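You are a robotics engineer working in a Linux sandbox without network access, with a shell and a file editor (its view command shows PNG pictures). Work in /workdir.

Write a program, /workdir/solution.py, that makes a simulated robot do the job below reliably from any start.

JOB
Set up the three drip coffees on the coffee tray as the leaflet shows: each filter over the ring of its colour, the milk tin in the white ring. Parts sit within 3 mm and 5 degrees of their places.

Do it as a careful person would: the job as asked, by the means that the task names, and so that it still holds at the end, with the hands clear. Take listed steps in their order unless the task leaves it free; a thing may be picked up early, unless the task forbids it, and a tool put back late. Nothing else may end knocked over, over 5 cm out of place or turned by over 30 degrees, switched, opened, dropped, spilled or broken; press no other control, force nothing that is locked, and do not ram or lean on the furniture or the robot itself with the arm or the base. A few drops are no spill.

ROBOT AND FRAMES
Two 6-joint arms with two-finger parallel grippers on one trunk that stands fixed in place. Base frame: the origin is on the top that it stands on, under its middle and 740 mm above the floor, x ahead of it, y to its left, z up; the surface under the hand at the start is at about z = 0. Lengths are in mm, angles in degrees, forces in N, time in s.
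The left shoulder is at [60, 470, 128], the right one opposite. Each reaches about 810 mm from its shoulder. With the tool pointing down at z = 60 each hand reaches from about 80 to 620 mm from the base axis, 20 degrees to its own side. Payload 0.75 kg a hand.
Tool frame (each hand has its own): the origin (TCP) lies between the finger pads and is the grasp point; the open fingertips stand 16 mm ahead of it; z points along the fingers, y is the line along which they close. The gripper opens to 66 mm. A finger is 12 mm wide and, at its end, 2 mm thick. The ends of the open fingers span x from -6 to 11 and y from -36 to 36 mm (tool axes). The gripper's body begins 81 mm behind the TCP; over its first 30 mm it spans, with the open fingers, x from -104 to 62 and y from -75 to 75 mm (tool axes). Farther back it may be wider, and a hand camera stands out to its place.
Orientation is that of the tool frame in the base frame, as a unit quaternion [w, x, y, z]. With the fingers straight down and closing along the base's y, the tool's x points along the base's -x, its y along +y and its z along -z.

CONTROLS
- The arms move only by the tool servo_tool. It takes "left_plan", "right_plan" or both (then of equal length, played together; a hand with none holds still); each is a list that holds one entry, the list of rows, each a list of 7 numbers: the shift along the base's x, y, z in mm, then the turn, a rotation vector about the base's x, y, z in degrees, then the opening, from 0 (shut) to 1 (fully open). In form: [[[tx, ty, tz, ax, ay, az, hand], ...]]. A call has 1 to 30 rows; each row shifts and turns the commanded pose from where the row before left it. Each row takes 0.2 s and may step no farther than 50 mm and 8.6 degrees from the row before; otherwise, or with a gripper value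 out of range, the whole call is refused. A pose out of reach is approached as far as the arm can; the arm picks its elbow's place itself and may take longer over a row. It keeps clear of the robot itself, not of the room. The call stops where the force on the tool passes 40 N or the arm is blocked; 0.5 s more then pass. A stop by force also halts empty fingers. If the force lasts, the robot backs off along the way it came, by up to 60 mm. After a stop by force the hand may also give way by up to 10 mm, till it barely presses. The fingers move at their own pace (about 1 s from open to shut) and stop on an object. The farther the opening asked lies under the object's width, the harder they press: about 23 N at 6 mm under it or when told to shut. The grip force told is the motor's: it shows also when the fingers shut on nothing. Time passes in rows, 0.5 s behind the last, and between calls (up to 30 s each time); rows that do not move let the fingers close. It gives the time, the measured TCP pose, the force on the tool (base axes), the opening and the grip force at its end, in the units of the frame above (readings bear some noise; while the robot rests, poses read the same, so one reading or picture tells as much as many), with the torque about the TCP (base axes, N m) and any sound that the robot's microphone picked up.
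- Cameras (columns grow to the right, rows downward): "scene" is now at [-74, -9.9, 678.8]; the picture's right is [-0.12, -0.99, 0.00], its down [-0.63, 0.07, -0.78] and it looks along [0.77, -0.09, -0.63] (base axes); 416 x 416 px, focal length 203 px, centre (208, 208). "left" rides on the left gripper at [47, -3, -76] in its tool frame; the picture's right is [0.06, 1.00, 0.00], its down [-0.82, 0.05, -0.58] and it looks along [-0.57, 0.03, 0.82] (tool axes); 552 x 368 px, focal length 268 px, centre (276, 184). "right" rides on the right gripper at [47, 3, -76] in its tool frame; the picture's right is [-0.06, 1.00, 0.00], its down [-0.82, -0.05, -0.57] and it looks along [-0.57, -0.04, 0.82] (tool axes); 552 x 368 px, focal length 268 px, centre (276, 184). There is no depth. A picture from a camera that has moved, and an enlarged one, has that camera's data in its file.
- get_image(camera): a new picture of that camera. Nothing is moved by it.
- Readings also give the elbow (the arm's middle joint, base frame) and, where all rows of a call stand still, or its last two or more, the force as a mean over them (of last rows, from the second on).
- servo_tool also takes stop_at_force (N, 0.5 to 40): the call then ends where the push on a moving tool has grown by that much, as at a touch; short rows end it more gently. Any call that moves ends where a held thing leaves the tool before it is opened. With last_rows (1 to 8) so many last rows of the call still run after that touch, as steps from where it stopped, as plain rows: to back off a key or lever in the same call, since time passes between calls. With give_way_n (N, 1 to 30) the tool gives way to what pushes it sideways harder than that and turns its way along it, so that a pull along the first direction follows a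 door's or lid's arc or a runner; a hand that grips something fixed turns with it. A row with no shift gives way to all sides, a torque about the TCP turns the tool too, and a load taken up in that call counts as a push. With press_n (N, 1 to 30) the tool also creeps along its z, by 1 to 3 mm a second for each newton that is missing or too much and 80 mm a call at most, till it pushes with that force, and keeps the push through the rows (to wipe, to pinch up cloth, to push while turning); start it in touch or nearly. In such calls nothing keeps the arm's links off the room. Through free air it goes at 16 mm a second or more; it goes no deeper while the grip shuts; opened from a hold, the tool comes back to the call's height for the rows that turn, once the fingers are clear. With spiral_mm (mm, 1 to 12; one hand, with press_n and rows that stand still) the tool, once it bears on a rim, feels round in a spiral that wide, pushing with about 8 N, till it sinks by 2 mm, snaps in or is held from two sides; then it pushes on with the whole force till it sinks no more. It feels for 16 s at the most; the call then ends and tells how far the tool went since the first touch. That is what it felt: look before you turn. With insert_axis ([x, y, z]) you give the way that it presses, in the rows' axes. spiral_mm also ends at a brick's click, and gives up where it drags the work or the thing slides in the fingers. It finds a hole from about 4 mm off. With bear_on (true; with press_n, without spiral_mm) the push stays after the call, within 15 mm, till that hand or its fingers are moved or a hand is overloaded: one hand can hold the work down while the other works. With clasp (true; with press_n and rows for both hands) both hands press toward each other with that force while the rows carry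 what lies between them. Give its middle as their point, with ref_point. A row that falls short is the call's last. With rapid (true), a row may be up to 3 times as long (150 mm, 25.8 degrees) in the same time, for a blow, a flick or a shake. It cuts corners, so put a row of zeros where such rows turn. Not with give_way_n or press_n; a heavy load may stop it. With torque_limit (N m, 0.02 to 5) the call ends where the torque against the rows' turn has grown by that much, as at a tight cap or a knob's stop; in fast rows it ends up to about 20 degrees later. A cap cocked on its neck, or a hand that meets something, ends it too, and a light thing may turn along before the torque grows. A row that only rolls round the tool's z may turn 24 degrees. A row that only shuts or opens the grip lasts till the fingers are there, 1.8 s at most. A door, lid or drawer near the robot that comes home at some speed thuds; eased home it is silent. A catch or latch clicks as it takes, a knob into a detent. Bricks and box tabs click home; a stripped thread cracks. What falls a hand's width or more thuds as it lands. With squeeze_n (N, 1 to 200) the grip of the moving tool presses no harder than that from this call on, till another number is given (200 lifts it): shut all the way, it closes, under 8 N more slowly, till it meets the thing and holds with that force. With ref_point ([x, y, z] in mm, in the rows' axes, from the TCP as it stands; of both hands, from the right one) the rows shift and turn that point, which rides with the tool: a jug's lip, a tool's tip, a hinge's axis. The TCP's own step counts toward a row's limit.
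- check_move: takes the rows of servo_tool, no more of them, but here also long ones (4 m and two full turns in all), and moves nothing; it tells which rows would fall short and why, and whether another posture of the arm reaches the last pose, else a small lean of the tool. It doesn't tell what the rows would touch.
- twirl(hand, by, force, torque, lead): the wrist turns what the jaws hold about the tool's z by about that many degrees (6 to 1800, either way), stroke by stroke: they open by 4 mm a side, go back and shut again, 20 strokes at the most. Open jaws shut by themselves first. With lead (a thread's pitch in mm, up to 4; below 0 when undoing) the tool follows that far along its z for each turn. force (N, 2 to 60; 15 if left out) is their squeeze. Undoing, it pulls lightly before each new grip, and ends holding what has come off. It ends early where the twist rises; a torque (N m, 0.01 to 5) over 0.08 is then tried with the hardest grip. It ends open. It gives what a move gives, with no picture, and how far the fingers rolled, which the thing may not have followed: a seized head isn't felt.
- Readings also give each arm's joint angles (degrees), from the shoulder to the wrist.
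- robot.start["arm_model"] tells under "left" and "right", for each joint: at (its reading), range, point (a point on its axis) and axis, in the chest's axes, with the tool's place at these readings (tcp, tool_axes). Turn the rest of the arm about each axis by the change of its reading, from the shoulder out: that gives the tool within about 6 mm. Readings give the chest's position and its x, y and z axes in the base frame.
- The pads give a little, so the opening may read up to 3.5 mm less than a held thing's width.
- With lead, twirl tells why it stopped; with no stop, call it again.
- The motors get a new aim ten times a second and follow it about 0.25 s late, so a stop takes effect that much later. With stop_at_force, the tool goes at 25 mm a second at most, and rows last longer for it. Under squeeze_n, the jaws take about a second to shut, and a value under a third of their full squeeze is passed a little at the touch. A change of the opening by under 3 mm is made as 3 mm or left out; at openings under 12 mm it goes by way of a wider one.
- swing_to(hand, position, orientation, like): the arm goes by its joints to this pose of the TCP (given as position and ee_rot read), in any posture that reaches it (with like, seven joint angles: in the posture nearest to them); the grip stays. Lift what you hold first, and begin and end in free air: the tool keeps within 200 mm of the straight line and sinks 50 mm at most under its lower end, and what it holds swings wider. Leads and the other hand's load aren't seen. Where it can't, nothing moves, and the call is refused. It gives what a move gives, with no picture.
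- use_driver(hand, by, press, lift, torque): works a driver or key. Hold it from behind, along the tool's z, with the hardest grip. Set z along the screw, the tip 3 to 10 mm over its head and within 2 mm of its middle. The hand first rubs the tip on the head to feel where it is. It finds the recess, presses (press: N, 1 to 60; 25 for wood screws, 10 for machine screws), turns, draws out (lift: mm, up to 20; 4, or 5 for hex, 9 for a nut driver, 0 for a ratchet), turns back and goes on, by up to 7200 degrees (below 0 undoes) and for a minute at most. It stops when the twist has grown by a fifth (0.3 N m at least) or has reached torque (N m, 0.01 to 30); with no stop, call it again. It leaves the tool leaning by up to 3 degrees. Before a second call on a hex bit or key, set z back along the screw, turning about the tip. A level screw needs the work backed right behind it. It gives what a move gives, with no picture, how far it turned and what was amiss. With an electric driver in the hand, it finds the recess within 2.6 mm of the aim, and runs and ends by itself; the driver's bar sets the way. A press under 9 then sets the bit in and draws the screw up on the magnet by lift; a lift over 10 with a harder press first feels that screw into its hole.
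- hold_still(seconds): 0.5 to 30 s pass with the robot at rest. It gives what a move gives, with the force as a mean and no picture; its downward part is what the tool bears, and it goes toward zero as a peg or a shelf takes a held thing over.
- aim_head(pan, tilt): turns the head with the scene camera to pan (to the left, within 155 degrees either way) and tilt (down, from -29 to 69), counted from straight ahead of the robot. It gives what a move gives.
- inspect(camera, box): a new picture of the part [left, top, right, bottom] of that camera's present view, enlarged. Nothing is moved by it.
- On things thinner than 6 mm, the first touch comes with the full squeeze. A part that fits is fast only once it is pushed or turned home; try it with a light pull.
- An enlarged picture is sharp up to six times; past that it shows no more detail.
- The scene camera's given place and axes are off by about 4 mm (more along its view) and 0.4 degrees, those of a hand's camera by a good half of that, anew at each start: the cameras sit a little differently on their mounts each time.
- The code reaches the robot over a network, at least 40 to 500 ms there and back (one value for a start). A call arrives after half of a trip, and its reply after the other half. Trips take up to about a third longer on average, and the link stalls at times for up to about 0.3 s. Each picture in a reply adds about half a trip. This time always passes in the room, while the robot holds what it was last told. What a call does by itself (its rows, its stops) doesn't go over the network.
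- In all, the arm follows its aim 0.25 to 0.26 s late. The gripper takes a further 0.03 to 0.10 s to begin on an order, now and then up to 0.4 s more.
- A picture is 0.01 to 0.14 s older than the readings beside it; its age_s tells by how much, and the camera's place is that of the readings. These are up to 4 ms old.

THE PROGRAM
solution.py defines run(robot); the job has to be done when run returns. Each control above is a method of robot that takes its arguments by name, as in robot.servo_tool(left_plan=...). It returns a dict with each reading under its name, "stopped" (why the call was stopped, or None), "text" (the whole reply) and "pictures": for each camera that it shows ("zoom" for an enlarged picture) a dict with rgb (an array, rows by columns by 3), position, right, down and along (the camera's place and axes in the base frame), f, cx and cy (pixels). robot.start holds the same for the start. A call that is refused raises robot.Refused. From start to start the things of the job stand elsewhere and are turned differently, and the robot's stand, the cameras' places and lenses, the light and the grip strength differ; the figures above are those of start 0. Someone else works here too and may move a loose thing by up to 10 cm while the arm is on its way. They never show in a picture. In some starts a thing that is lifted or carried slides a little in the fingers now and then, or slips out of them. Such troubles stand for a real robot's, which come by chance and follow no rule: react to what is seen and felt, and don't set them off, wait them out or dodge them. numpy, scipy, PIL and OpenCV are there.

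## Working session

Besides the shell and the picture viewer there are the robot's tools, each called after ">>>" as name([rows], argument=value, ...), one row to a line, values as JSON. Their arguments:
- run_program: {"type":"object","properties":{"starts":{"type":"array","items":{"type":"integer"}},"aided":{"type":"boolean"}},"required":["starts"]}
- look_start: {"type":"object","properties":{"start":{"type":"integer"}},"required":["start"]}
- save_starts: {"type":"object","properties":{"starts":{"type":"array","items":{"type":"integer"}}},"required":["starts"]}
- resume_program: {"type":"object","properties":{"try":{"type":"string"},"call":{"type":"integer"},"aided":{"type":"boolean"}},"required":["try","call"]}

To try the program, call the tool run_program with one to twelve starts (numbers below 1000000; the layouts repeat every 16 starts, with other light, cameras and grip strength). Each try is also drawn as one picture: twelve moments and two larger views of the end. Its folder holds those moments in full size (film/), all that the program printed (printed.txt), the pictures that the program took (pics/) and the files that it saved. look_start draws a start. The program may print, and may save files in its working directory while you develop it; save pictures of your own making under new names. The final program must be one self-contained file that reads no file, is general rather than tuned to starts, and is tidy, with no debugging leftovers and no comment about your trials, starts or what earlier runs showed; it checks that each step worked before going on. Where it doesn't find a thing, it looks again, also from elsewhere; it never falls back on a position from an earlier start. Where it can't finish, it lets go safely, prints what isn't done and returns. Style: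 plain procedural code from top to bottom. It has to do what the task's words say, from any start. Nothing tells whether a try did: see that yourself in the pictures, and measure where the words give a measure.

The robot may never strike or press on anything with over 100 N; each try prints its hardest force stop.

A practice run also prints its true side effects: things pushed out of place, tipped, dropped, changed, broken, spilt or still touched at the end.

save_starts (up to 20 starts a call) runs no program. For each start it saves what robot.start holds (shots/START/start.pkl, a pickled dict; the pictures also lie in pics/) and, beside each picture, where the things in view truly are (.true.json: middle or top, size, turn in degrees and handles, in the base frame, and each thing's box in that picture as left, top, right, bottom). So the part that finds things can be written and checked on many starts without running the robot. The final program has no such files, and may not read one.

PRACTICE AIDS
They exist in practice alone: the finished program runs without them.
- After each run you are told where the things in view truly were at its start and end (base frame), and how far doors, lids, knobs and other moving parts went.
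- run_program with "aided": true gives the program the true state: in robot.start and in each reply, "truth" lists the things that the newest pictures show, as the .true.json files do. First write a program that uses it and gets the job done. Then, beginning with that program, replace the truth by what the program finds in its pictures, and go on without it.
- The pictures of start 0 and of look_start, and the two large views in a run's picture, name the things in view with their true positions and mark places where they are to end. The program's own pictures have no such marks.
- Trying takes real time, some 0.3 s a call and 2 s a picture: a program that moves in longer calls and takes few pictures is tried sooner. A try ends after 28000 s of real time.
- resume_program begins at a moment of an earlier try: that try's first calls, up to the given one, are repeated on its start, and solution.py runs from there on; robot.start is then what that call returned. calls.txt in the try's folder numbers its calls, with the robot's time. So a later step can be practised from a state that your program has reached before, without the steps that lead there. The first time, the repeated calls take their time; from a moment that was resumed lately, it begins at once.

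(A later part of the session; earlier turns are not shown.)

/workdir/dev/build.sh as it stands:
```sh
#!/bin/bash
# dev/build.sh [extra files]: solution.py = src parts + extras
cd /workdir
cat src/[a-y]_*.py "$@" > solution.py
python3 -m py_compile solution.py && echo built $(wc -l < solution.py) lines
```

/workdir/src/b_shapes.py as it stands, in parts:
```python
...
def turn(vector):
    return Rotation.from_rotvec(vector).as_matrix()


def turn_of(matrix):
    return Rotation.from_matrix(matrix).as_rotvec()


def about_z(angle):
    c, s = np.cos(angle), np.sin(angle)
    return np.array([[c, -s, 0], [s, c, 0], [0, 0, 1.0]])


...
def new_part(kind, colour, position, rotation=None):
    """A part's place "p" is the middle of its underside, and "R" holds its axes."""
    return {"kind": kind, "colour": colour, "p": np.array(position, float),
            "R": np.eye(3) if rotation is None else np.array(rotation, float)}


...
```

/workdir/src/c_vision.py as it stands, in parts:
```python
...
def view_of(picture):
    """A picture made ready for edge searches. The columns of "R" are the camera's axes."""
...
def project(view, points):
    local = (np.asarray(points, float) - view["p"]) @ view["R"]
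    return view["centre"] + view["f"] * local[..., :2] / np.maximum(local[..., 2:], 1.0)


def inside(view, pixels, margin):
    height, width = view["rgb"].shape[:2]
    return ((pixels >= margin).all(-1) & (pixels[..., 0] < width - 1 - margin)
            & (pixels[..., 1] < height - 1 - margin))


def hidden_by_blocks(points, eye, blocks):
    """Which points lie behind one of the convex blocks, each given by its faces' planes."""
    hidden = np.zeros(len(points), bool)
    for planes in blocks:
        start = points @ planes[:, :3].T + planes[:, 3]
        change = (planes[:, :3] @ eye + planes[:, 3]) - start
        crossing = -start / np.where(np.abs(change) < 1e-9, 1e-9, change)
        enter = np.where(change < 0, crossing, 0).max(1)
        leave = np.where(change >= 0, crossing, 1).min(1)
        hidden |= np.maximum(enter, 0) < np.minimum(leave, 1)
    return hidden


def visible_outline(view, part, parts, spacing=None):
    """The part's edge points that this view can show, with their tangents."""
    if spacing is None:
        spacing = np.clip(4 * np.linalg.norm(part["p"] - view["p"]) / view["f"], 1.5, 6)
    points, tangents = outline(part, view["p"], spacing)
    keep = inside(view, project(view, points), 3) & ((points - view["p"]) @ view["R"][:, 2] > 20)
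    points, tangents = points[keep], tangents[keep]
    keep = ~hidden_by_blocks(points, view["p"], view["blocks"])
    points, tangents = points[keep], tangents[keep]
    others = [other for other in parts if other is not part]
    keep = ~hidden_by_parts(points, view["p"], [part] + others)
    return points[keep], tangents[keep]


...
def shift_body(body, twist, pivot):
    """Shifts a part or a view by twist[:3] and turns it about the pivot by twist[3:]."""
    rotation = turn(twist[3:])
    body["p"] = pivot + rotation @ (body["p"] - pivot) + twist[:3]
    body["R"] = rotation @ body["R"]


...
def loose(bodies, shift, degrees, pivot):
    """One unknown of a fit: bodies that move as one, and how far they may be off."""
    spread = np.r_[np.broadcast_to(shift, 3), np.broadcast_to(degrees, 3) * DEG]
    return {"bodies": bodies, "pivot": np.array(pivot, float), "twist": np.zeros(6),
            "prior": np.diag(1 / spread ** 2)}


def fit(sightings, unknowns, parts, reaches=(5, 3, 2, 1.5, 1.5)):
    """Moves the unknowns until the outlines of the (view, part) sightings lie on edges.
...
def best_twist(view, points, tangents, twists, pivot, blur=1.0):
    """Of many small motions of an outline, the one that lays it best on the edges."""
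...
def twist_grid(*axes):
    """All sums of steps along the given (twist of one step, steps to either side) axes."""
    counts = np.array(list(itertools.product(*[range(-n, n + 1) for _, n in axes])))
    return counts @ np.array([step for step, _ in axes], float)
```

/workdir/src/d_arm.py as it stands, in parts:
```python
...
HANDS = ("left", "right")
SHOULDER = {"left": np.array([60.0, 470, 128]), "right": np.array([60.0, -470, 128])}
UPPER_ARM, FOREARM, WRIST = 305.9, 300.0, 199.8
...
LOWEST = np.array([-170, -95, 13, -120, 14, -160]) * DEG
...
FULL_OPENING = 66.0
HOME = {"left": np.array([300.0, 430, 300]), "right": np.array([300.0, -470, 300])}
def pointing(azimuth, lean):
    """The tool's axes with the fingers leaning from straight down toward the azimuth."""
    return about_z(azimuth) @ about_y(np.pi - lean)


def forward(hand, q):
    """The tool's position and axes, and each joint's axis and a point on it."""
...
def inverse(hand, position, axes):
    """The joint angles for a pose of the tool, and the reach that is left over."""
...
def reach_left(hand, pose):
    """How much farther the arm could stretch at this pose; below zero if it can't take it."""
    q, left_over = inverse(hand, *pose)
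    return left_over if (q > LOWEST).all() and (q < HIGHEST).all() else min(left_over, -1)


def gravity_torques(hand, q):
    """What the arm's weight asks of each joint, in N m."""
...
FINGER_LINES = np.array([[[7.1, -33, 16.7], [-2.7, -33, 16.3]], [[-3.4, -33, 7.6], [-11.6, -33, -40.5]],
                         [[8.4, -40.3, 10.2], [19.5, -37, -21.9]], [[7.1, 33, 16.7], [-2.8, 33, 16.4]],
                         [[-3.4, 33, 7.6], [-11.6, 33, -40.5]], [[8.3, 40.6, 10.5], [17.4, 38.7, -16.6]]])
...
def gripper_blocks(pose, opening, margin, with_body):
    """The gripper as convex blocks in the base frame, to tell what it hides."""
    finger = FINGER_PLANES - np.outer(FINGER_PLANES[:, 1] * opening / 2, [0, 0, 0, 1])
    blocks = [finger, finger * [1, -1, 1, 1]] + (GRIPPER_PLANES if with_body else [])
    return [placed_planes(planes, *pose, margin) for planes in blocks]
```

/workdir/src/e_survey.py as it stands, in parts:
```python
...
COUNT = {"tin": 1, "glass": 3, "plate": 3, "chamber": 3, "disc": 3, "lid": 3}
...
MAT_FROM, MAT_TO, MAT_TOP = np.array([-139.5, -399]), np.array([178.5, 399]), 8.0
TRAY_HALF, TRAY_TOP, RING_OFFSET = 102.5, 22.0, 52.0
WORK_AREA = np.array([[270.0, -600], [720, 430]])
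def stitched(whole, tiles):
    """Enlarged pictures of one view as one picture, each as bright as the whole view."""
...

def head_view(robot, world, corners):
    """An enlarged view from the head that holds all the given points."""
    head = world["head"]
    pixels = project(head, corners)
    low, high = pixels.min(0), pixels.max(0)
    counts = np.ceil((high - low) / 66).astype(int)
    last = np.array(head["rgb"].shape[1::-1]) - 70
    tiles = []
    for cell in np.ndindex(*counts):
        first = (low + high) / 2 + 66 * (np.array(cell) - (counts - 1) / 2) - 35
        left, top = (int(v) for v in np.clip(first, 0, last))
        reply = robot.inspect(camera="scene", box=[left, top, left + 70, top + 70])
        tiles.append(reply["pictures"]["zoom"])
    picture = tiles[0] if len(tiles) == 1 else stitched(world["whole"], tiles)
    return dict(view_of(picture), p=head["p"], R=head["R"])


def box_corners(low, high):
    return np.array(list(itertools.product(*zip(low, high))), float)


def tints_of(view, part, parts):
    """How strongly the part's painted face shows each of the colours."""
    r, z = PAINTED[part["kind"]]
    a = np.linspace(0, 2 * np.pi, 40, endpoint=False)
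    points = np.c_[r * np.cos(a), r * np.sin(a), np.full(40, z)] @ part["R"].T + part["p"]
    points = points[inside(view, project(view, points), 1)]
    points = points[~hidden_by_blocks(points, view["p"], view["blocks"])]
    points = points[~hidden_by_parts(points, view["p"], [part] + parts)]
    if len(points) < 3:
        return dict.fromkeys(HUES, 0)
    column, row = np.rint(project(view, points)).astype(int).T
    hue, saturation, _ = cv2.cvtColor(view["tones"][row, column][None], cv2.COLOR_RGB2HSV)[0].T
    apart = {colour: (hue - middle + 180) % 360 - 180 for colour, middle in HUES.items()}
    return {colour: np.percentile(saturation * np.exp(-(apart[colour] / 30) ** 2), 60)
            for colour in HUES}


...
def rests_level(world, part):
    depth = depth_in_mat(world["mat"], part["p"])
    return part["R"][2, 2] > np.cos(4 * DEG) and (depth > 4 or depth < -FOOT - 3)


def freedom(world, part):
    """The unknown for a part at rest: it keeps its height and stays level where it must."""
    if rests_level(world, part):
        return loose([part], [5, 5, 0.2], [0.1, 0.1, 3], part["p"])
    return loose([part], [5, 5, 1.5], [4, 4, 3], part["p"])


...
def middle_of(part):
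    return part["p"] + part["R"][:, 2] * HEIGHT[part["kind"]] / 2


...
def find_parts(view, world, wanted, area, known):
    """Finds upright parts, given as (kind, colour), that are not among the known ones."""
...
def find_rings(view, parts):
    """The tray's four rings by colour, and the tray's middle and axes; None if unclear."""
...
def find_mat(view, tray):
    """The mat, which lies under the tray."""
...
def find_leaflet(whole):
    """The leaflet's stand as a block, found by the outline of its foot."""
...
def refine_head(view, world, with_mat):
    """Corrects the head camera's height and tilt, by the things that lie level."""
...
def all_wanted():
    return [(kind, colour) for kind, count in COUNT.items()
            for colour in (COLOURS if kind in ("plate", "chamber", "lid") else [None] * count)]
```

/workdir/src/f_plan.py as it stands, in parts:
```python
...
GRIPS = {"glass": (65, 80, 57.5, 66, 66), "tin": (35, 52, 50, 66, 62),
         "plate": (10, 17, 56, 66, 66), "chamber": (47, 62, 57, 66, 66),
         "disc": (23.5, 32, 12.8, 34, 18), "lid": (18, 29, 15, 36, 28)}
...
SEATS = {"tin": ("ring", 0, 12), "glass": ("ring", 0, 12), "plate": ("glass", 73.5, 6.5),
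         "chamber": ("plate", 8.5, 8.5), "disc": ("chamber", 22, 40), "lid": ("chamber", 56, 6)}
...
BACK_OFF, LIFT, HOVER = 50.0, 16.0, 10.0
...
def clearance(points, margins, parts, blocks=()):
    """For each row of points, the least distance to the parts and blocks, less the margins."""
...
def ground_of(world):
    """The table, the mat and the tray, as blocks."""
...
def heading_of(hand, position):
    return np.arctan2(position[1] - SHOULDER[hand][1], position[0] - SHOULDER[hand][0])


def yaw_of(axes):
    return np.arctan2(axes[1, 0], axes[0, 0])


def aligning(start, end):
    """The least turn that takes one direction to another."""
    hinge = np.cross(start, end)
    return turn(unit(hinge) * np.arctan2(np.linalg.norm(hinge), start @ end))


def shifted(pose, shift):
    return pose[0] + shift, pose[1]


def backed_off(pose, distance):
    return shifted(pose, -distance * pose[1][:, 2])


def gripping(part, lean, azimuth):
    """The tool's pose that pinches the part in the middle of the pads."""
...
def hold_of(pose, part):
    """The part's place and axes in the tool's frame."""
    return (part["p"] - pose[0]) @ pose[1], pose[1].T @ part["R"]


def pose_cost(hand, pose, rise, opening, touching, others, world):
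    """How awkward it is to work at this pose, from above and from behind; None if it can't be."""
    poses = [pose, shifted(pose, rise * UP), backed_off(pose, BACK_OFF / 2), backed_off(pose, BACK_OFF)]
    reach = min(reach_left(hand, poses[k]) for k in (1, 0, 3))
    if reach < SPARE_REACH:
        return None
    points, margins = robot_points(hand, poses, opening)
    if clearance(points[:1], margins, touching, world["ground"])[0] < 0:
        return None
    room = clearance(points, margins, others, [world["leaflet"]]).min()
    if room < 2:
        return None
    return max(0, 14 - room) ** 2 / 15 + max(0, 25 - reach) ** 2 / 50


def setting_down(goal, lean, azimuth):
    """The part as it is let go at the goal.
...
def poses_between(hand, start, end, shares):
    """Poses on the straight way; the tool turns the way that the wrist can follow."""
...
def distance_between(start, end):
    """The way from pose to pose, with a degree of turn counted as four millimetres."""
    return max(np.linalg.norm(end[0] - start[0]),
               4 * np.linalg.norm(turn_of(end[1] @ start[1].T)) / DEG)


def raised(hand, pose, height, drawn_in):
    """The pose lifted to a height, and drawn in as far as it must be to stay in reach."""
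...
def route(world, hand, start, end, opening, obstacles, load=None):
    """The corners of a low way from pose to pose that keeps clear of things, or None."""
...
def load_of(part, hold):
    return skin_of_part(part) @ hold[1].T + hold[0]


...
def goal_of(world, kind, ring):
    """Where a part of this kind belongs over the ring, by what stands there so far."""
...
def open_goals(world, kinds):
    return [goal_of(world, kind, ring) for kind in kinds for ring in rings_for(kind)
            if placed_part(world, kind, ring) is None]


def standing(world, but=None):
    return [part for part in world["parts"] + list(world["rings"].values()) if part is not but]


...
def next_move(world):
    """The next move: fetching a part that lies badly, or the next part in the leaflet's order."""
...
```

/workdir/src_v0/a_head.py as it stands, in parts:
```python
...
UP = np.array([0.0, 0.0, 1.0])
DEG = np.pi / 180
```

```bash
cd /workdir
python3 - <<'EOF'
s=open('src/c_vision.py').read()
old=s[s.index('def hidden_by_blocks'):s.index('def visible_outline')]
new='''def hidden_by_robot(view, points):
    """Which points lie behind one of the view's convex blocks, given in the camera's frame."""
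    points = (points - view["p"]) @ view["R"]
    hidden = np.zeros(len(points), bool)
    for planes in view["blocks"]:
        start = points @ planes[:, :3].T + planes[:, 3]
        change = planes[:, 3] - start
        crossing = -start / np.where(np.abs(change) < 1e-9, 1e-9, change)
        enter = np.where(change < 0, crossing, 0).max(1)
        leave = np.where(change >= 0, crossing, 1).min(1)
        hidden |= np.maximum(enter, 0) < np.minimum(leave, 1)
    return hidden


'''
s=s.replace(old,new).replace('hidden_by_blocks(points, view["p"], view["blocks"])','hidden_by_robot(view, points)')
open('src/c_vision.py','w').write(s)
s=open('src/e_survey.py').read()
s=s.replace('hidden_by_blocks(points, view["p"], view["blocks"])','hidden_by_robot(view, points)')
old=s[s.index('def head_view'):s.index('def box_corners')]
new='''def head_tiles(robot, world, corners, side):
    """Enlarged pictures from the head that hold all the given points, each so many pixels wide."""
    pixels = project(world["head"], corners)
    low, high = pixels.min(0), pixels.max(0)
    counts = np.ceil((high - low) / (side - 2)).astype(int)
    stride = np.minimum(side - 2, (high - low - side).clip(0) / np.maximum(counts - 1, 1))
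    last = np.array(world["head"]["rgb"].shape[1::-1]) - side
    tiles = []
    for cell in np.ndindex(*counts):
        first = (low + high - side) / 2 + stride * (np.array(cell) - (counts - 1) / 2)
        left, top = (int(v) for v in np.clip(first, 0, last))
        reply = robot.inspect(camera="scene", box=[left, top, left + side, top + side])
        tiles.append(reply["pictures"]["zoom"])
    return tiles


def head_view(world, picture):
    return dict(view_of(picture), p=world["head"]["p"], R=world["head"]["R"])


'''
s=s.replace(old,new)
open('src/e_survey.py','w').write(s)
s=open('src/f_plan.py').read()
s=s.replace('''    poses = [pose, shifted(pose, rise * UP), backed_off(pose, BACK_OFF / 2), backed_off(pose, BACK_OFF)]
    reach = min(reach_left(hand, poses[k]) for k in (1, 0, 3))
''','''    poses = [backed_off(pose, share * BACK_OFF) for share in (0, 0.2, 0.5, 1)] + [shifted(pose, rise * UP)]
    reach = min(reach_left(hand, poses[k]) for k in (4, 0, 3))
''').replace("clearance(points[:1], margins, touching, world[\"ground\"])[0] < 0","clearance(points[:3], margins, touching, world[\"ground\"]).min() < 0")
open('src/f_plan.py','w').write(s)
EOF
cat > src/g_motion.py <<'EOF'
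# ---------------------------------------------------------------- moving an arm

# The hand lies off its reading by: joint offsets, sag of four joints per N m, shift and
# tilt of the shoulder, shift and tilt of the tool, and a rest that holds only nearby.
ERROR_SIZES = np.r_[np.array([1, 1, 1, 2, 2, 3, 0.3, 0.5, 2, 2]) * DEG, 6, 6, 3, 0.5 * DEG, 0.5 * DEG,
                    0.7, 0.7, 0.7, 0.3 * DEG, 0.3 * DEG, [0.5] * 3, [0.12 * DEG] * 3]
NEARBY = slice(20, 26)
# A joint rests behind its command by a sag, and by friction against its last motion.
JOINT_SAG = np.array([0, -1.25, -0.55, 0, -0.1, 0]) * DEG
JOINT_FRICTION = np.array([0.22, 0.72, 0.46, 0.01, 0.1, 0.2]) * DEG
SQUEEZE = 16


def new_arm(hand, reply):
    arm = {"hand": hand, "errors": np.zeros(len(ERROR_SIZES)), "spread": np.diag(ERROR_SIZES ** 2),
           "sag": JOINT_SAG.copy(), "friction": JOINT_FRICTION.copy(), "opening": FULL_OPENING,
           "held": None, "looked_from": np.zeros(3)}
    note_reading(arm, reply)
    return arm


def note_reading(arm, reply):
    hand = arm["hand"]
    w, x, y, z = reply[hand + "_ee_rot"]
    arm["read"] = np.array(reply[hand + "_position"], float), Rotation.from_quat([x, y, z, w]).as_matrix()
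    arm["q"] = inverse(hand, *arm["read"])[0]
    arm["width"] = reply[hand + "_opening"]
    arm["posture"] = list(reply[hand + "_joint angles"])


def true_pose(hand, q, errors):
    """Where the tool truly is at these joint readings."""
    sag = np.r_[0, errors[6:10], 0] * gravity_torques(hand, q)
    position, axes = forward(hand, q + errors[:6] + sag)[:2]
    tilt = turn([*errors[13:15], 0])
    position = tilt @ (position + axes @ errors[15:18] - SHOULDER[hand]) + SHOULDER[hand]
    return (position + errors[10:13] + errors[20:23],
            turn(errors[23:]) @ tilt @ axes @ turn([*errors[18:20], 0]))


def pose_of(arm):
    return true_pose(arm["hand"], arm["q"], arm["errors"])


def twist_between(start, end):
    return np.r_[end[0] - start[0], turn_of(end[1] @ start[1].T)]


def joints_for(arm, pose):
    """The readings at which the tool truly takes the pose; short of reach it leans more."""
    hand, aim = arm["hand"], pose
    for _ in range(3):
        q = inverse(hand, *aim)[0]
        read, true = forward(hand, q), true_pose(hand, q, arm["errors"])
        aim = read[0] + pose[0] - true[0], pose[1] @ true[1].T @ read[1]
    for _ in range(12):
        q, left_over = inverse(hand, *aim)
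        if left_over > 2:
            break
        aim = aim[0], turn(about_z(q[0])[:, 1] * (left_over - 2.5) / WRIST) @ aim[1]
    return q


def lag_scale(arm, q):
    torques = gravity_torques(arm["hand"], q)
    return np.array([1, torques[1] / 7.2, torques[2] / 3.7, 1, 1, 1])


def command_for(arm, q, directions):
    """The command that brings the joints to q when they come in these directions."""
    command = q + (arm["sag"] + directions * arm["friction"]) * lag_scale(arm, q)
    command[2] = max(command[2], LOWEST[2])
    return forward(arm["hand"], command)[:2]


def swing(robot, arm, command):
    """Moves the arm by its joints, which also makes its commanded pose known."""
    x, y, z, w = Rotation.from_matrix(command[1]).as_quat().tolist()
    reply = robot.swing_to(hand=arm["hand"], position=command[0].tolist(), orientation=[w, x, y, z],
                           like=arm["posture"])
    note_reading(arm, reply)
    arm["command"] = command


def send(robot, arm, commands):
    """Plays commanded poses as rows. Returns whether they ran without a stop."""
    rows = []
    for command in commands:
        twist = twist_between(arm["command"], command) / [1, 1, 1, DEG, DEG, DEG]
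        count = int(max(np.linalg.norm(twist[:3]) / 48, np.linalg.norm(twist[3:]) / 8.4)) + 1
        rows += [[*(twist / count).tolist(), arm["opening"] / FULL_OPENING]] * count
        arm["command"] = command
    for first in range(0, len(rows), 30):
        reply = robot.servo_tool(**{arm["hand"] + "_plan": [rows[first:first + 30]]}, squeeze_n=SQUEEZE)
        note_reading(arm, reply)
        if reply["stopped"]:
            swing(robot, arm, command_for(arm, arm["q"], 0))
            return False
    return True


def follow(robot, arm, corners, in_free_air=True):
    """Takes the tool along straight legs, each begun and ended slowly."""
    pose, q, commands = pose_of(arm), arm["q"], []
    for corner in corners:
        way = distance_between(pose, corner)
        times = np.linspace(0, 1, int(min(27, 2 + way / 40 + 0.7 * np.sqrt(way))) + 1)
        shares = times ** 2 * (3 - 2 * times)
        path = np.array([q] + [joints_for(arm, each)
                               for each in poses_between(arm["hand"], pose, corner, shares[1:])])
        directions = np.clip(np.diff(path, axis=0) / np.diff(shares)[:, None] / (0.04 * DEG), -1, 1)
        leg = [command_for(arm, q, 0.7 * directions[0])]
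        leg += [command_for(arm, each, direction) for each, direction in zip(path[1:], directions)]
        if len(commands) + len(leg) > 29:
            if not send(robot, arm, commands):
                return False
            commands = []
        pose, q, commands = corner, path[-1], commands + leg
    if not send(robot, arm, commands):
        return False
    miss = (q - arm["q"]) / np.maximum(lag_scale(arm, q), 0.5)
    if in_free_air:
        miss = np.clip(miss, -0.5 * DEG, 0.5 * DEG) * np.abs(directions[-1])
        arm["sag"] += 0.3 * miss
        arm["friction"] = np.maximum(arm["friction"] + 0.1 * miss * directions[-1], 0)
    return True


def reach_for(robot, arm, pose, tolerance):
    """Takes the tool straight to a pose, and mends what it misses by more than the tolerance."""
    for _ in range(5):
        if not follow(robot, arm, [pose]):
            return False
        if np.linalg.norm((pose_of(arm)[0] - pose[0]) / tolerance) < 1:
            break
    return np.linalg.norm(pose_of(arm)[0] - pose[0]) < 6


def set_opening(robot, arm, opening):
    arm["opening"] = opening
    return send(robot, arm, [arm["command"]] * 2)


def travel(robot, world, arm, pose):
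    """Takes the hand and what it holds to a pose, over the things in between."""
    held = arm["held"]
    load = None if held is None else load_of(held, arm["hold"])
    opening = arm["width"] if held else max(arm["width"], arm["opening"])
    corners = route(world, arm["hand"], pose_of(arm), pose, opening, standing(world, held), load)
    if corners is None:
        return False
    ways = [distance_between(a, b) for a, b in zip([pose_of(arm)] + corners, corners)]
    return follow(robot, arm, [corner for corner, way in zip(corners[:-1], ways) if way > 1] + [pose])


def park(robot, world, arm):
    """Takes the hand out of the way and out of the head camera's sight."""
    home = HOME[arm["hand"]], pointing(0, 0)
    if distance_between(pose_of(arm), home) > 50 and not travel(robot, world, arm, home):
        follow(robot, arm, [raised(arm["hand"], pose_of(arm), 300, 0), home])


EOF
cat > src/h_look.py <<'EOF'
# ---------------------------------------------------------------- looking with a hand

def find_mount(arm, picture):
    """Where the hand's camera truly sits on the tool, by how it sees the open fingers."""
    view = view_of(picture)
    view["p"], view["R"] = hold_of(arm["read"], view)
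    fingers = dict(new_part("fingers", None, [0, 0, 0]), lines=FINGER_LINES)
    steps = np.c_[view["R"].T * [[0.6], [0.6], [1.5]], np.zeros((3, 3))]
    twist, _ = best_twist(view, *visible_outline(view, fingers, []),
                          twist_grid((steps[0], 12), (steps[1], 12), (steps[2], 6)), np.zeros(3), 1.2)
    shift_body(view, -twist, np.zeros(3))
    share, _ = fit([(view, fingers)], [loose([view], 3, 0.3, [0, 0, 10])], [], (3, 2, 1.5))[0]
    return share, (view["p"], view["R"])


def carried(pose, hold):
    """The place and axes of something that rides with the tool."""
    return {"p": pose[0] + pose[1] @ hold[0], "R": pose[1] @ hold[1]}


def hand_view(arm, picture):
    view = dict(view_of(picture), **carried(pose_of(arm), arm["mount"]))
    position, axes = arm["mount"]
    view["blocks"] = gripper_blocks((-position @ axes, axes.T), arm["width"], 1.5, False)
    return view


def fade_nearby_error(arm):
    """Lets go of the error that held only where the hand last looked from."""
    position = pose_of(arm)[0]
    kept = 0.95 * np.exp(-np.linalg.norm(position - arm["looked_from"]) / 150)
    arm["looked_from"] = position
    arm["errors"][NEARBY] *= kept
    arm["spread"][NEARBY] *= kept
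    arm["spread"][:, NEARBY] *= kept
    arm["spread"][NEARBY, NEARBY] += (1 - kept ** 2) * np.diag(ERROR_SIZES[NEARBY] ** 2)


def error_slopes(arm):
    """How the tool's true pose changes with each of the arm's errors."""
    pose = pose_of(arm)
    return np.array([twist_between(pose, true_pose(arm["hand"], arm["q"], arm["errors"] + step)) / step.sum()
                     for step in np.diag(0.01 * ERROR_SIZES)]).T


def coarse_twist(view, sightings, parts, spread, pivot):
    """The twist of the hand, within its spread, that lays the known things on the edges."""
    outlines = [visible_outline(view, part, parts) for _, part in sightings]
    points, tangents = (np.vstack(each) for each in zip(*outlines))
    if len(points) < 30:
        return np.zeros(6)
    sample = points[::len(points) // 60 + 1]
    slopes = np.array([(project(view, pivot + (sample - pivot) @ turn(step[3:]).T + step[:3])
                        - project(view, sample)).ravel() / 1e-4 for step in 1e-4 * np.eye(6)]).T
    root = np.linalg.cholesky(spread)
    _, sizes, ways = np.linalg.svd(slopes @ root / np.sqrt(len(sample)), full_matrices=False)
    axes = [(root @ way * 3 / count, count) for way, size, most in zip(ways, sizes, (22, 22, 5, 3))
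            if (count := min(most, int(1.5 * size)))]
    if not axes:
        return np.zeros(6)
    return -best_twist(view, points, tangents, twist_grid(*axes), pivot, 1.5)[0]


def in_sight(view, parts, farthest):
    middles = np.array([middle_of(part) for part in parts])
    depths = (middles - view["p"]) @ view["R"][:, 2]
    seen = inside(view, project(view, middles), -80) & (depths > 20) & (depths < farthest)
    return [part for part, shows in zip(parts, seen) if shows]


def between_pads(part, pose):
    """The unknown for a held part: it can shift and swing along the pads, but hardly across."""
    unknown = loose([part], [3, 0.6, 3], [1.5, 4, 1.5], pose[0] + 10 * pose[1][:, 2])
    frame = np.kron(np.eye(2), pose[1])
    unknown["prior"] = frame @ unknown["prior"] @ frame.T
    return unknown


def find_held(view, part, pose):
    """Fits the held part; if it isn't where it was, searches along the pads. Returns its share."""
    share, _ = fit([(view, part)], [between_pads(part, pose)], [])[0]
    if share < 0.7:
        trial, pivot = dict(part), pose[0] + 10 * pose[1][:, 2]
        x, y, z = pose[1].T
        twists = twist_grid((np.r_[x, 0, 0, 0], 10), (np.r_[z, 0, 0, 0], 12), (np.r_[0, 0, 0, 2 * DEG * y], 12))
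        points, tangents = visible_outline(view, trial, [])
        if len(points) > 10:
            shift_body(trial, best_twist(view, points, tangents, twists, pivot, 2.0)[0], pivot)
        better, _ = fit([(view, trial)], [between_pads(trial, pose)], [])[0]
        if better > share:
            part.update(p=trial["p"], R=trial["R"])
            share = better
    return share


def look(robot, world, arm, watched=None, shift=1.0, degrees=0.2):
    """Takes a picture with the hand and learns from it where the hand truly is.

    The held part and the watched one are fitted too, the latter as far as the shift and
    the degrees allow. Both get "share", the share of their outline that was found.
    Returns that share for all else in sight.
    """
    fade_nearby_error(arm)
    picture = robot.get_image(camera=arm["hand"])["pictures"][arm["hand"]]
    view, pose, held = hand_view(arm, picture), pose_of(arm), arm["held"]
    riders = [view]
    if held:
        held.update(carried(pose, arm["hold"]))
        held["share"] = find_held(view, held, pose)
        arm["hold"] = hold_of(pose, held)
        riders.append(held)
    marks = [part if part is watched else dict(part)
             for part in in_sight(view, standing(world, held), 650)]
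    if not marks:
        return 0
    slopes = error_slopes(arm)
    spread = slopes @ arm["spread"] @ slopes.T
    hand = {"bodies": riders, "pivot": pose[0], "prior": np.linalg.inv(spread)}
    sightings = [(view, mark) for mark in marks]
    hand["twist"] = coarse_twist(view, sightings, marks + riders[1:], spread, pose[0])
    for body in riders:
        shift_body(body, hand["twist"], pose[0])
    unknowns = [hand] + [loose([mark], shift, degrees, mark["p"]) if mark is watched
                         else loose([mark], [0.5, 0.5, 0.3], 0.2, mark["p"]) for mark in marks]
    support = fit(sightings, unknowns, marks + riders[1:], (7, 5, 3, 2, 1.5, 1.5))
    for mark, (share, count) in zip(marks, support):
        mark["share"], mark["count"] = share, count
    found = sum(share * count for share, count in support) / (sum(count for _, count in support) + 20)
    if found > 0.3:
        gain = arm["spread"] @ slopes.T @ hand["prior"]
        arm["errors"] += gain @ hand["twist"]
        arm["spread"] -= gain @ (spread - hand["spread"]) @ gain.T
    return found


def get_bearings(robot, world, arm):
    """Finds the camera's mount, then the arm's errors from two high views of the tray."""
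    hand, tray = arm["hand"], world["tray"]["p"]
    mounts = []
    for distance, height, lean, swerve in ((400, 210, 0, 0), (480, 190, 22, 8)):
        heading = heading_of(hand, tray) * (0.6 if lean == 0 else 1)
        place = SHOULDER[hand] * [1, 1, 0] + about_z(heading) @ [distance, 0, height]
        travel(robot, world, arm, (place, pointing(heading + swerve * DEG, lean * DEG)))
        if max([share for share, _ in mounts], default=0) < 0.8:
            mounts.append(find_mount(arm, robot.get_image(camera=hand)["pictures"][hand]))
            arm["mount"] = max(mounts, key=lambda pair: pair[0])[1]
        look(robot, world, arm)


EOF
cat > src/i_job.py <<'EOF'
# ---------------------------------------------------------------- keeping track of the table

def survey(robot, world):
    """With both hands parked, an enlarged view of the whole work area."""
    for arm in world["arms"].values():
        park(robot, world, arm)
    whole = robot.get_image(camera="scene")["pictures"]["scene"]
    world.setdefault("head", view_of(whole))
    corners = box_corners([*WORK_AREA[0], 0], [*WORK_AREA[1], 90])
    return head_view(world, stitched(whole, head_tiles(robot, world, corners, 70)))


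def first_survey(robot, world):
    """Finds the tray, the mat, the leaflet and the parts. Returns whether the tray was found."""
    view = survey(robot, world)
    found = find_rings(view, [])
    if found is None:
        return False
    world["rings"], world["tray"] = found
    world["parts"] = []
    world["mat"] = find_mat(view, world["tray"])
    refine_head(view, world, False)
    world["mat"] = find_mat(view, world["tray"])
    world["parts"] = find_parts(view, world, all_wanted(), WORK_AREA, list(world["rings"].values()))
    refine_head(view, world, False)
    world["mat"] = find_mat(view, world["tray"])
    refine_head(view, world, True)
    world["leaflet"], world["ground"] = find_leaflet(world["head"]), ground_of(world)
    return True


def missing_parts(world):
    wanted = all_wanted()
    for part in world["parts"]:
        wanted.remove((part["kind"], part["colour"]))
    return wanted


def resurvey(robot, world):
    """Looks over the table again, and finds anew the loose parts that aren't where they were."""
    view = survey(robot, world)
    for part in [part for part in world["parts"] if not part.get("ring")]:
        trial = dict(part)
        share, count = fit([(view, trial)], [freedom(world, trial)], standing(world, part))[0]
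        if share < 0.4 and count > 25:
            world["parts"] = [other for other in world["parts"] if other is not part]
        else:
            part.update(p=trial["p"], R=trial["R"])
    world["parts"] += find_parts(view, world, missing_parts(world), WORK_AREA, standing(world))
    for part in world["parts"]:
        part["costs"] = {}


# ---------------------------------------------------------------- taking and setting down

def take(robot, world, arm, move):
    """Grips and lifts the part. Returns what went wrong, or None."""
    part = move["part"]
    _, _, width, wide, _ = GRIPS[part["kind"]]
    arm["opening"] = wide
    if not travel(robot, world, arm, backed_off(gripping(part, move["lean"], move["take"]), BACK_OFF)):
        return "no way to the part"
    seen = dict(part, share=0)
    around = dict(world, parts=[seen] + [other for other in world["parts"] if other is not part])
    look(robot, around, arm, seen, 1.0, 0.3 if rests_level(world, part) else 3.0)
    if seen["share"] < 0.45:
        return "the part isn't where it was"
    part.update(p=seen["p"], R=seen["R"])
    pose = gripping(part, move["lean"], move["take"])
    if not (reach_for(robot, arm, backed_off(pose, 22), 2.0) and reach_for(robot, arm, pose, [1.2, 1.2, 1.2])):
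        follow(robot, arm, [backed_off(pose, BACK_OFF)])
        return "the hand was stopped"
    set_opening(robot, arm, 0)
    if abs(arm["width"] + 1 - width) > 4.5:
        set_opening(robot, arm, wide)
        follow(robot, arm, [backed_off(pose, BACK_OFF)])
        return "the fingers didn't close on the part"
    pose = pose_of(arm)
    pinched = part["p"] + part["R"][:, 2] * GRIPS[part["kind"]][0]
    part["p"] = part["p"] - pose[1][:, 1] * ((pinched - pose[0]) @ pose[1][:, 1])
    arm["held"], arm["hold"] = part, hold_of(pose, part)
    rise = LIFT + (SEATS[part["kind"]][2] if part.get("seat") else 0)
    part.update(seat=None, costs={})
    follow(robot, arm, [shifted(pose, rise * UP)])
    return check_hold(robot, world, arm)


def check_hold(robot, world, arm, seat=None):
    """Looks how the part sits in the fingers. Returns what went wrong, or None."""
    if arm["width"] < GRIPS[arm["held"]["kind"]][2] - 6:
        return "the part slipped out"
    look(robot, world, arm, seat, 0.5)
    return None if arm["held"]["share"] > 0.35 else "the part can't be made out in the fingers"


def putting(arm, move, goal):
    """The tool's pose that sets the part, as it is held, at the goal."""
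    axes = gripping(goal, move["lean"], move["put"])[1]
    axes = aligning(axes @ arm["hold"][1][:, 2], goal["R"][:, 2]) @ axes
    if goal["kind"] == "chamber":
        off = yaw_of(goal["R"]) - yaw_of(axes @ arm["hold"][1])
        axes = about_z((off + np.pi / 2) % np.pi - np.pi / 2) @ axes
    return goal["p"] - axes @ arm["hold"][0], axes


def present_goal(world, move):
    """The move's goal by the latest knowledge of its seat."""
    goal = move["goal"]
    if goal.get("ring") is None:
        return goal
    return setting_down(goal_of(world, goal["kind"], goal["ring"]), move["lean"], move["put"])


def put(robot, world, arm, move):
    """Carries the held part to its goal and lowers it. Returns what went wrong, or None."""
    goal, rise = move["goal"], move["rise"]
    seat = goal.get("seat") if goal.get("seat") and goal["seat"]["kind"] != "ring" else None
    if not travel(robot, world, arm, shifted(putting(arm, move, goal), rise * UP)):
        return "the part didn't get to its place"
    if trouble := check_hold(robot, world, arm, seat):
        return trouble
    pose = putting(arm, move, present_goal(world, move))
    if not reach_for(robot, arm, shifted(pose, (rise - HOVER + 4) * UP), [0.7, 0.7, 2.0]):
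        return "the hand was stopped"
    if goal["kind"] == "disc" and seat:
        reach_for(robot, arm, shifted(pose, 8 * UP), [1.0, 1.0, 3.0])
    follow(robot, arm, [shifted(pose, -0.5 * UP)], in_free_air=False)
    for _ in range(3):
        if trouble := check_hold(robot, world, arm):
            return trouble
        pose = putting(arm, move, present_goal(world, move))
        if pose_of(arm)[0][2] - pose[0][2] < 1.0:
            return None
        follow(robot, arm, [shifted(pose, -1.5 * UP)], in_free_air=False)
    return None


def let_go(robot, world, arm, move):
    """Opens the fingers, backs off, and looks whether the part stands where it should."""
    part, goal = arm["held"], present_goal(world, move)
    part.update(carried(pose_of(arm), arm["hold"]))
    set_opening(robot, arm, GRIPS[part["kind"]][4])
    arm["held"] = None
    follow(robot, arm, [backed_off(pose_of(arm), BACK_OFF)])
    if goal.get("ring"):
        goal = goal_of(world, part["kind"], goal["ring"])
    height = goal["p"][2] if goal.get("ring") else MAT_TOP if goal["p"][2] < TRAY_TOP - 3 else TRAY_TOP
    part.update(p=np.r_[part["p"][:2], height], R=about_z(yaw_of(part["R"])), share=0)
    look(robot, world, arm, part, [2, 2, 1], [1.5, 1.5, 3])
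    part["seat"] = goal.get("seat")
    tilt = np.arccos(min(1, part["R"][2, 2]))
    if part["share"] < 0.35 or abs(part["p"][2] - height) > 1.6 or tilt > 3 * DEG:
        return "the part doesn't sit right"
    part.update(p=np.r_[part["p"][:2], height], R=about_z(yaw_of(part["R"])), ring=goal.get("ring"))
    return None


def do_move(robot, world, move):
    """Takes a part and sets it down. Returns what went wrong, or None."""
    arm = world["arms"][move["hand"]]
    for other in world["arms"].values():
        if other is not arm:
            park(robot, world, other)
    if "mount" not in arm:
        get_bearings(robot, world, arm)
    trouble = take(robot, world, arm, move) or put(robot, world, arm, move)
    if trouble is None:
        return let_go(robot, world, arm, move)
    if arm["held"]:
        set_opening(robot, arm, FULL_OPENING)
        arm["held"] = None
    return trouble


def run(robot):
    world = {"arms": {hand: new_arm(hand, robot.start) for hand in HANDS}}
    rows = [[[0, 0, 20, 0, 0, 0, 1]] * 2]
    robot.servo_tool(left_plan=rows, right_plan=rows)
    for hand, arm in world["arms"].items():
        swing(robot, arm, (HOME[hand], pointing(0, 0)))
    robot.aim_head(pan=-6, tilt=50)
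    first_survey(robot, world)
    troubles = 0
    while open_goals(world, COUNT) and troubles < 4:
        move = next_move(world)
        trouble = do_move(robot, world, move) if move else "no move was found"
        if trouble:
            print(trouble)
            troubles += 1
            resurvey(robot, world)
    for arm in world["arms"].values():
        park(robot, world, arm)
EOF
cat > dev/x_log.py <<'EOF'


# ======== dev logging
import pickle as _pk, time as _tm, traceback as _tb, copy as _cp
_LOG=[]; _TXT=[]; _S={'n':0,'truth':[], 't0':_tm.process_time()}
def note(*a):
    _TXT.append('%3d '%_S['n']+' '.join(str(x) for x in a))
class _Rec:
    def __init__(s,robot):
        s.r=robot; s.start=robot.start; s.Refused=robot.Refused; _LOG.append(('start',{},robot.start))
    def __getattr__(s,name):
        f=getattr(s.r,name)
        def g(**kw):
            _S['n']+=1
            r=f(**kw); _LOG.append((name,kw,r))
            if r.get('stopped'): note('STOPPED',name,r['stopped'])
            if 'time' in r: _S['time']=r['time']
            for k in r:
                if 'sound' in k or 'hear' in k: note('SOUND',r[k])
            return r
        return g
def _nm(p): return p['kind']+':'+str(p['colour'] or '')
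_look0,_do0,_run0,_reach0,_res0,_follow0=look,do_move,run,reach_for,resurvey,follow
def look(robot,world,arm,watched=None,*a,**k):
    np.set_printoptions(precision=1,suppress=True,linewidth=200)
    p0=pose_of(arm); h0=arm.get('hold'); w0=None if watched is None else dict(watched)
    f=_look0(robot,world,arm,watched,*a,**k); d=twist_between(p0,pose_of(arm)); t='   look f%.2f d%s %s'%(f,d[:3],d[3:]/DEG)
    if arm['held']: d=twist_between(h0,arm['hold']); t+=' held %.2f %s %s w%.1f'%(arm['held']['share'],d[:3],d[3:]/DEG,arm['width'])
    if watched is not None: d=twist_between((w0['p'],w0['R']),(watched['p'],watched['R'])); t+=' %s %.2f/%d %s %s'%(watched['kind'],watched.get('share',0),watched.get('count',0),d[:3],d[3:]/DEG)
    note(t); return f
def reach_for(robot,arm,pose,tol):
    n=_S['n']; r=_reach0(robot,arm,pose,tol); note('   reach',r,_S['n']-n,pose_of(arm)[0]-pose[0]); return r
def follow(robot,arm,corners,in_free_air=True):
    r=_follow0(robot,arm,corners,in_free_air)
    if not in_free_air or not r: note('   follow',r,pose_of(arm)[0]-corners[-1][0])
    return r
def resurvey(robot,world,*a,**k):
    old=[(p,p['p'].copy()) for p in world['parts']]; r=_res0(robot,world,*a,**k)
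    note('RESURVEY gone',[(_nm(p),q.round().tolist()) for p,q in old if not any(p is o for o in world['parts'])],'new',[(_nm(p),p['p'].round().tolist()) for p in world['parts'] if not any(p is o for o,_ in old)],'missing',missing_parts(world)); return r
def do_move(robot,world,m):
    _S['world']=world; p,g,h=m['part'],m['goal'],m['hand']
    note('MOVE t%.0f'%_S.get('time',0),_nm(p),p['p'].round(),'->',g.get('ring') or g['p'].round(),h,'lean %.0f take %.0f put %.0f cost %.0f'%(m['lean']/DEG,(m['take']-heading_of(h,p['p']))/DEG,(m['put']-heading_of(h,g['p']))/DEG,m['cost']))
    t=_do0(robot,world,m)
    if t: note('TROUBLE',t)
    elif p.get('ring'): note('   ok off',(p['p']-world['rings'][p['ring']]['p']).round(1),'yaw %.1f'%((yaw_of(p['R'])-yaw_of(world['tray']['R']))/DEG%180-90) if p['kind']=='chamber' else '')
    return t
def run(robot):
    try: _run0(_Rec(robot))
    except Exception: note(_tb.format_exc()); print(_tb.format_exc()[-600:])
    note('END cpu %.0f'%(_tm.process_time()-_S['t0']))
    if not getattr(robot,'replay',0):
        open('notes.txt','w').write('\n'.join(_TXT)+'\n'); _pk.dump(_LOG,open('log.pkl','wb'))
EOF
dev/build.sh dev/x_log.py; python3 - <<'EOF'
import pickle
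L=pickle.load(open('/workdir/runs/010_start12/log.pkl','rb'))
print({k:v for k,v in L[0][1].items() if k not in('pictures',)})
p=list(L[1][1]['pictures'].values())[0]; print({k:v for k,v in p.items() if k!='rgb'})
S=pickle.load(open('/workdir/shots/0/start.pkl','rb')); print(S.keys())
EOF
```

```text
built 1781 lines
{'stopped': None, 'text': 'time: 7.1\nleft_position: [301.1, 429.0, 295.8]\nleft_ee_rot: [-0.01, 0.0, 1.0, 0.002]\nleft_ft_force: [1.6, -0.5, 1.5]\nleft_torque: [0.01, 0.0, 0.04]\nleft_opening: 66.1\nleft_gripper_force: 0.0\nleft_joint angles: [9.6, -19.6, 0.0, 97.1, 0.0, 103.6, 9.6]\nleft_elbow: [16.0, 477.0, 431.1]\nright_position: [418.3, -471.6, 292.7]\nright_ee_rot: [-0.012, -0.002, 1.0, 0.0]\nright_ft_force: [-3.8, 0.3, -2.3]\nright_torque: [0.02, 0.01, 0.07]\nright_opening: 66.1\nright_gripper_force: 0.0\nright_joint angles: [-0.3, 2.1, 0.0, 75.0, 0.0, 104.3, -0.5]\nright_elbow: [130.9, -469.9, 425.9]\nchest position: [-0.0, 0.1, 128.1]\nchest axes: [[1.0, 0.0, 0.0], [0.0, 1.0, 0.0], [0.0, 0.0, 1.0]]\nhead pan, tilt: [-55.0, 45.1]', 'time': 7.1, 'left_position': [301.1, 429.0, 295.8], 'left_ee_rot': [-0.01, 0.0, 1.0, 0.002], 'left_ft_force': [1.6, -0.5, 1.5], 'left_torque': [0.01, 0.0, 0.04], 'left_opening': 66.1, 'left_gripper_force': 0.0, 'left_joint angles': [9.6, -19.6, 0.0, 97.1, 0.0, 103.6, 9.6], 'left_elbow': [16.0, 477.0, 431.1], 'right_position': [418.3, -471.6, 292.7], 'right_ee_rot': [-0.012, -0.002, 1.0, 0.0], 'right_ft_force': [-3.8, 0.3, -2.3], 'right_torque': [0.02, 0.01, 0.07], 'right_opening': 66.1, 'right_gripper_force': 0.0, 'right_joint angles': [-0.3, 2.1, 0.0, 75.0, 0.0, 104.3, -0.5], 'right_elbow': [130.9, -469.9, 425.9], 'chest position': [-0.0, 0.1, 128.1], 'chest axes': [[1.0, 0.0, 0.0], [0.0, 1.0, 0.0], [0.0, 0.0, 1.0]], 'head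 pan, tilt': [-55.0, 45.1]}
{'position': array([-112.9,  -67.3,  670.1]), 'right': array([-0.8188, -0.5741,  0.    ]), 'down': array([-0.4065,  0.5797, -0.7062]), 'along': array([ 0.4055, -0.5782, -0.708 ]), 'f': 212.1, 'cx': 208.0, 'cy': 208.0, 'age_s': 0.122}
dict_keys(['stopped', 'text', 'time', 'left_position', 'left_ee_rot', 'left_ft_force', 'left_torque', 'left_opening', 'left_gripper_force', 'left_joint angles', 'left_elbow', 'right_position', 'right_ee_rot', 'right_ft_force', 'right_torque', 'right_opening', 'right_gripper_force', 'right_joint angles', 'right_elbow', 'chest position', 'chest axes', 'head pan, tilt', 'pictures', 'arm_model'])
```

```bash
cd /workdir; ls src dev | tr '\n' ' '
dev/build.sh dev/x_log.py
```

```text
dev: build.sh data.py e_arm.py e_arm2.py e_lag.py exp_common.py kin0.py lib.py mosaic.py t1.py t10.py t11.py t12.py t13.py t14.py t15.py t16.py t17.py t18.py t19.py t2.py t20.py t21.py t22.py t23.py t24.py t3.py t4.py t5.py t6.py t7.py t8.py t9.py x_log.py  src: a_head.py b_shapes.py c_vision.py d_arm.py e_survey.py f_plan.py g_motion.py h_look.py i_job.py built 1781 lines
```

>>> run_program(starts=[5], aided=true)

```text
start 5: the program ran to its end; ended at 753 s after 389 calls; force stops 0; side effects: ph cup gold is still touched; picture: runs/012_start5/film.png
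truly, at the start (base frame, mm): coffee tray middle [482.0, -20.0, 21.0], turned 90.0 degrees; small drip glass middle [371.0, -386.0, 48.0], turned 62.0 degrees; red drip plate middle [502.0, -277.0, 17.0], turned 90.0 degrees; red filter chamber middle [397.0, 139.0, 39.0], turned 180.0 degrees; coffee press disc middle [502.0, -179.0, 24.0], turned 90.0 degrees; red filter lid middle [655.0, 161.0, 23.0], turned 114.0 degrees; small drip glass middle [371.0, -280.0, 48.0], turned 4.0 degrees; gold drip plate middle [502.0, 139.0, 17.0], turned 90.0 degrees; gold filter chamber middle [397.0, -179.0, 39.0], turned 180.0 degrees; coffee press disc middle [624.0, -311.0, 24.0], turned 175.0 degrees; gold filter lid middle [647.0, -417.0, 23.0], turned 73.0 degrees; small drip glass middle [566.0, 358.0, 48.0], turned -13.0 degrees; teal drip plate middle [649.0, -184.0, 17.0], turned 102.0 degrees; teal filter chamber middle [506.0, -405.0, 39.0], turned 134.0 degrees; coffee press disc middle [633.0, 266.0, 24.0], turned -179.0 degrees; teal filter lid middle [323.0, 267.0, 19.0], turned 16.0 degrees
truly, at the end (base frame, mm): coffee tray middle [482.0, -20.0, 21.0], turned 90.0 degrees; red drip plate middle [431.0, -73.0, 105.0], turned 115.0 degrees; red filter chamber middle [431.0, -73.0, 135.0], turned 90.0 degrees; red filter lid middle [655.0, 161.0, 23.0], turned 114.0 degrees; small drip glass middle [429.0, -72.0, 62.0], turned 20.0 degrees; gold drip plate middle [431.0, 32.0, 105.0], turned 63.0 degrees; gold filter chamber middle [283.0, 428.0, 274.0], turned -47.0 degrees; gold filter lid middle [647.0, -417.0, 23.0], turned 73.0 degrees; small drip glass middle [430.0, 32.0, 62.0], turned -50.0 degrees; teal drip plate middle [534.0, -71.0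, 105.0], turned 117.0 degrees; teal filter chamber middle [535.0, -72.0, 135.0], turned 91.0 degrees; coffee press disc middle [287.0, 429.0, 280.0], turned -153.0 degrees; teal filter lid middle [572.0, -225.0, 23.0], turned 14.0 degrees; small milk tin middle [534.0, 31.0, 48.0], turned -108.0 degrees; orange t-shirt middle [313.0, 508.0, 32.0], its own corners (two of the hem, then the upper outer ends) [[317.0, 429.0, 1.0], [309.0, 501.0, 1.0], [411.0, 557.0, 1.0], [236.0, 453.0, 1.0]], the middle of its top edge [336.0, 592.0, 5.0], 20% lying open
the part can't be made out in the fingers
no move was found
the part isn't where it was
the part isn't where it was
```

```bash
cd /workdir; cat runs/012_start5/notes.txt | cut -c1-190
```

```text
cat: runs/012_start5/notes.txt: No such file or directory
```

View /workdir/runs/012_start5/film.png

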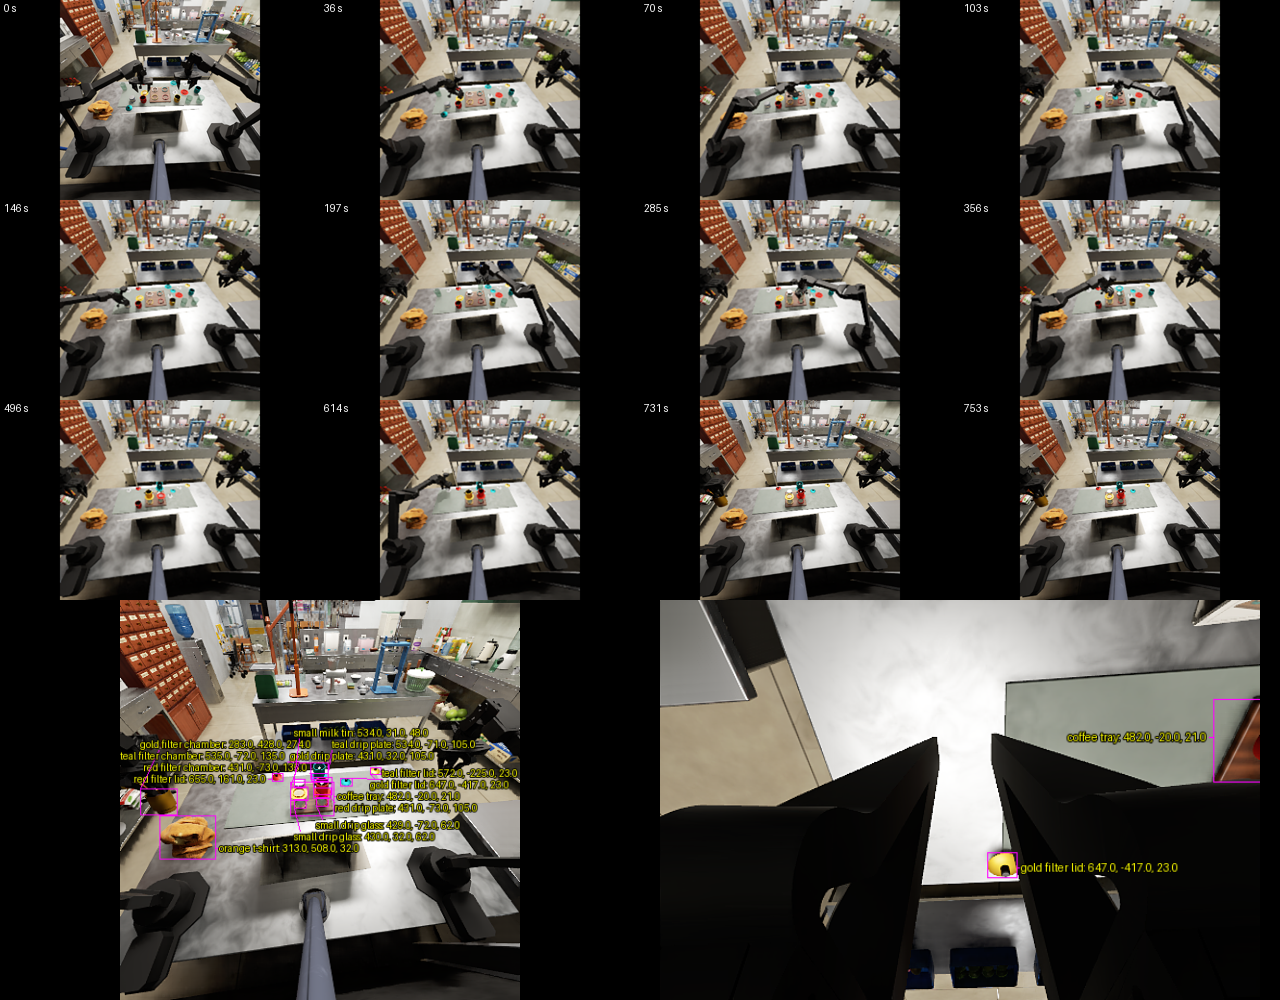

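```bash
cd /workdir; ls -la runs/012_start5 | head -20; ls runs/012_start5/pics | wc -l; tail -5 runs/012_start5/printed.txt; tail -30 runs/012_start5/calls.txt | cut -c1-160; du -sh runs; df -h . | tail -1
```

```text
total 1360
drwxr-xr-x  4 agent agent    4096 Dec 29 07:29 .
drwxr-xr-x 28 agent agent    4096 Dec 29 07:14 ..
-rw-r--r--  1 agent agent    8563 Jan  1  1970 calls.txt
drwxr-xr-x  2 agent agent    4096 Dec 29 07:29 film
-rw-r--r--  1 agent agent 1262032 Jan  1  1970 film.png
drwxr-xr-x  2 agent agent   12288 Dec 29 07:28 pics
-rw-r--r--  1 agent agent     116 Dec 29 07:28 printed.txt
-rw-r--r--  1 agent agent   84570 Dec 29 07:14 solution.py
270
the part can't be made out in the fingers
no move was found
the part isn't where it was
the part isn't where it was
360 712.2 s inspect
361 712.5 s inspect
362 721.5 s servo_tool
363 722.8 s servo_tool
364 722.9 s get_image
365 729.4 s servo_tool
366 730.7 s servo_tool
367 730.9 s get_image
368 731.1 s inspect
369 731.4 s inspect
370 731.6 s inspect
371 731.9 s inspect
372 732.1 s inspect
373 732.4 s inspect
374 732.7 s inspect
375 733.0 s inspect
376 741.0 s servo_tool
377 742.3 s servo_tool
378 742.5 s get_image
379 749.0 s servo_tool
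380 750.2 s servo_tool
381 750.4 s get_image
382 750.6 s inspect
383 750.9 s inspect
384 751.1 s inspect
385 751.4 s inspect
386 751.7 s inspect
387 751.9 s inspect
388 752.2 s inspect
389 752.4 s inspect
577M	runs
/dev/vda        252G  2.4G   79G   3% /
```

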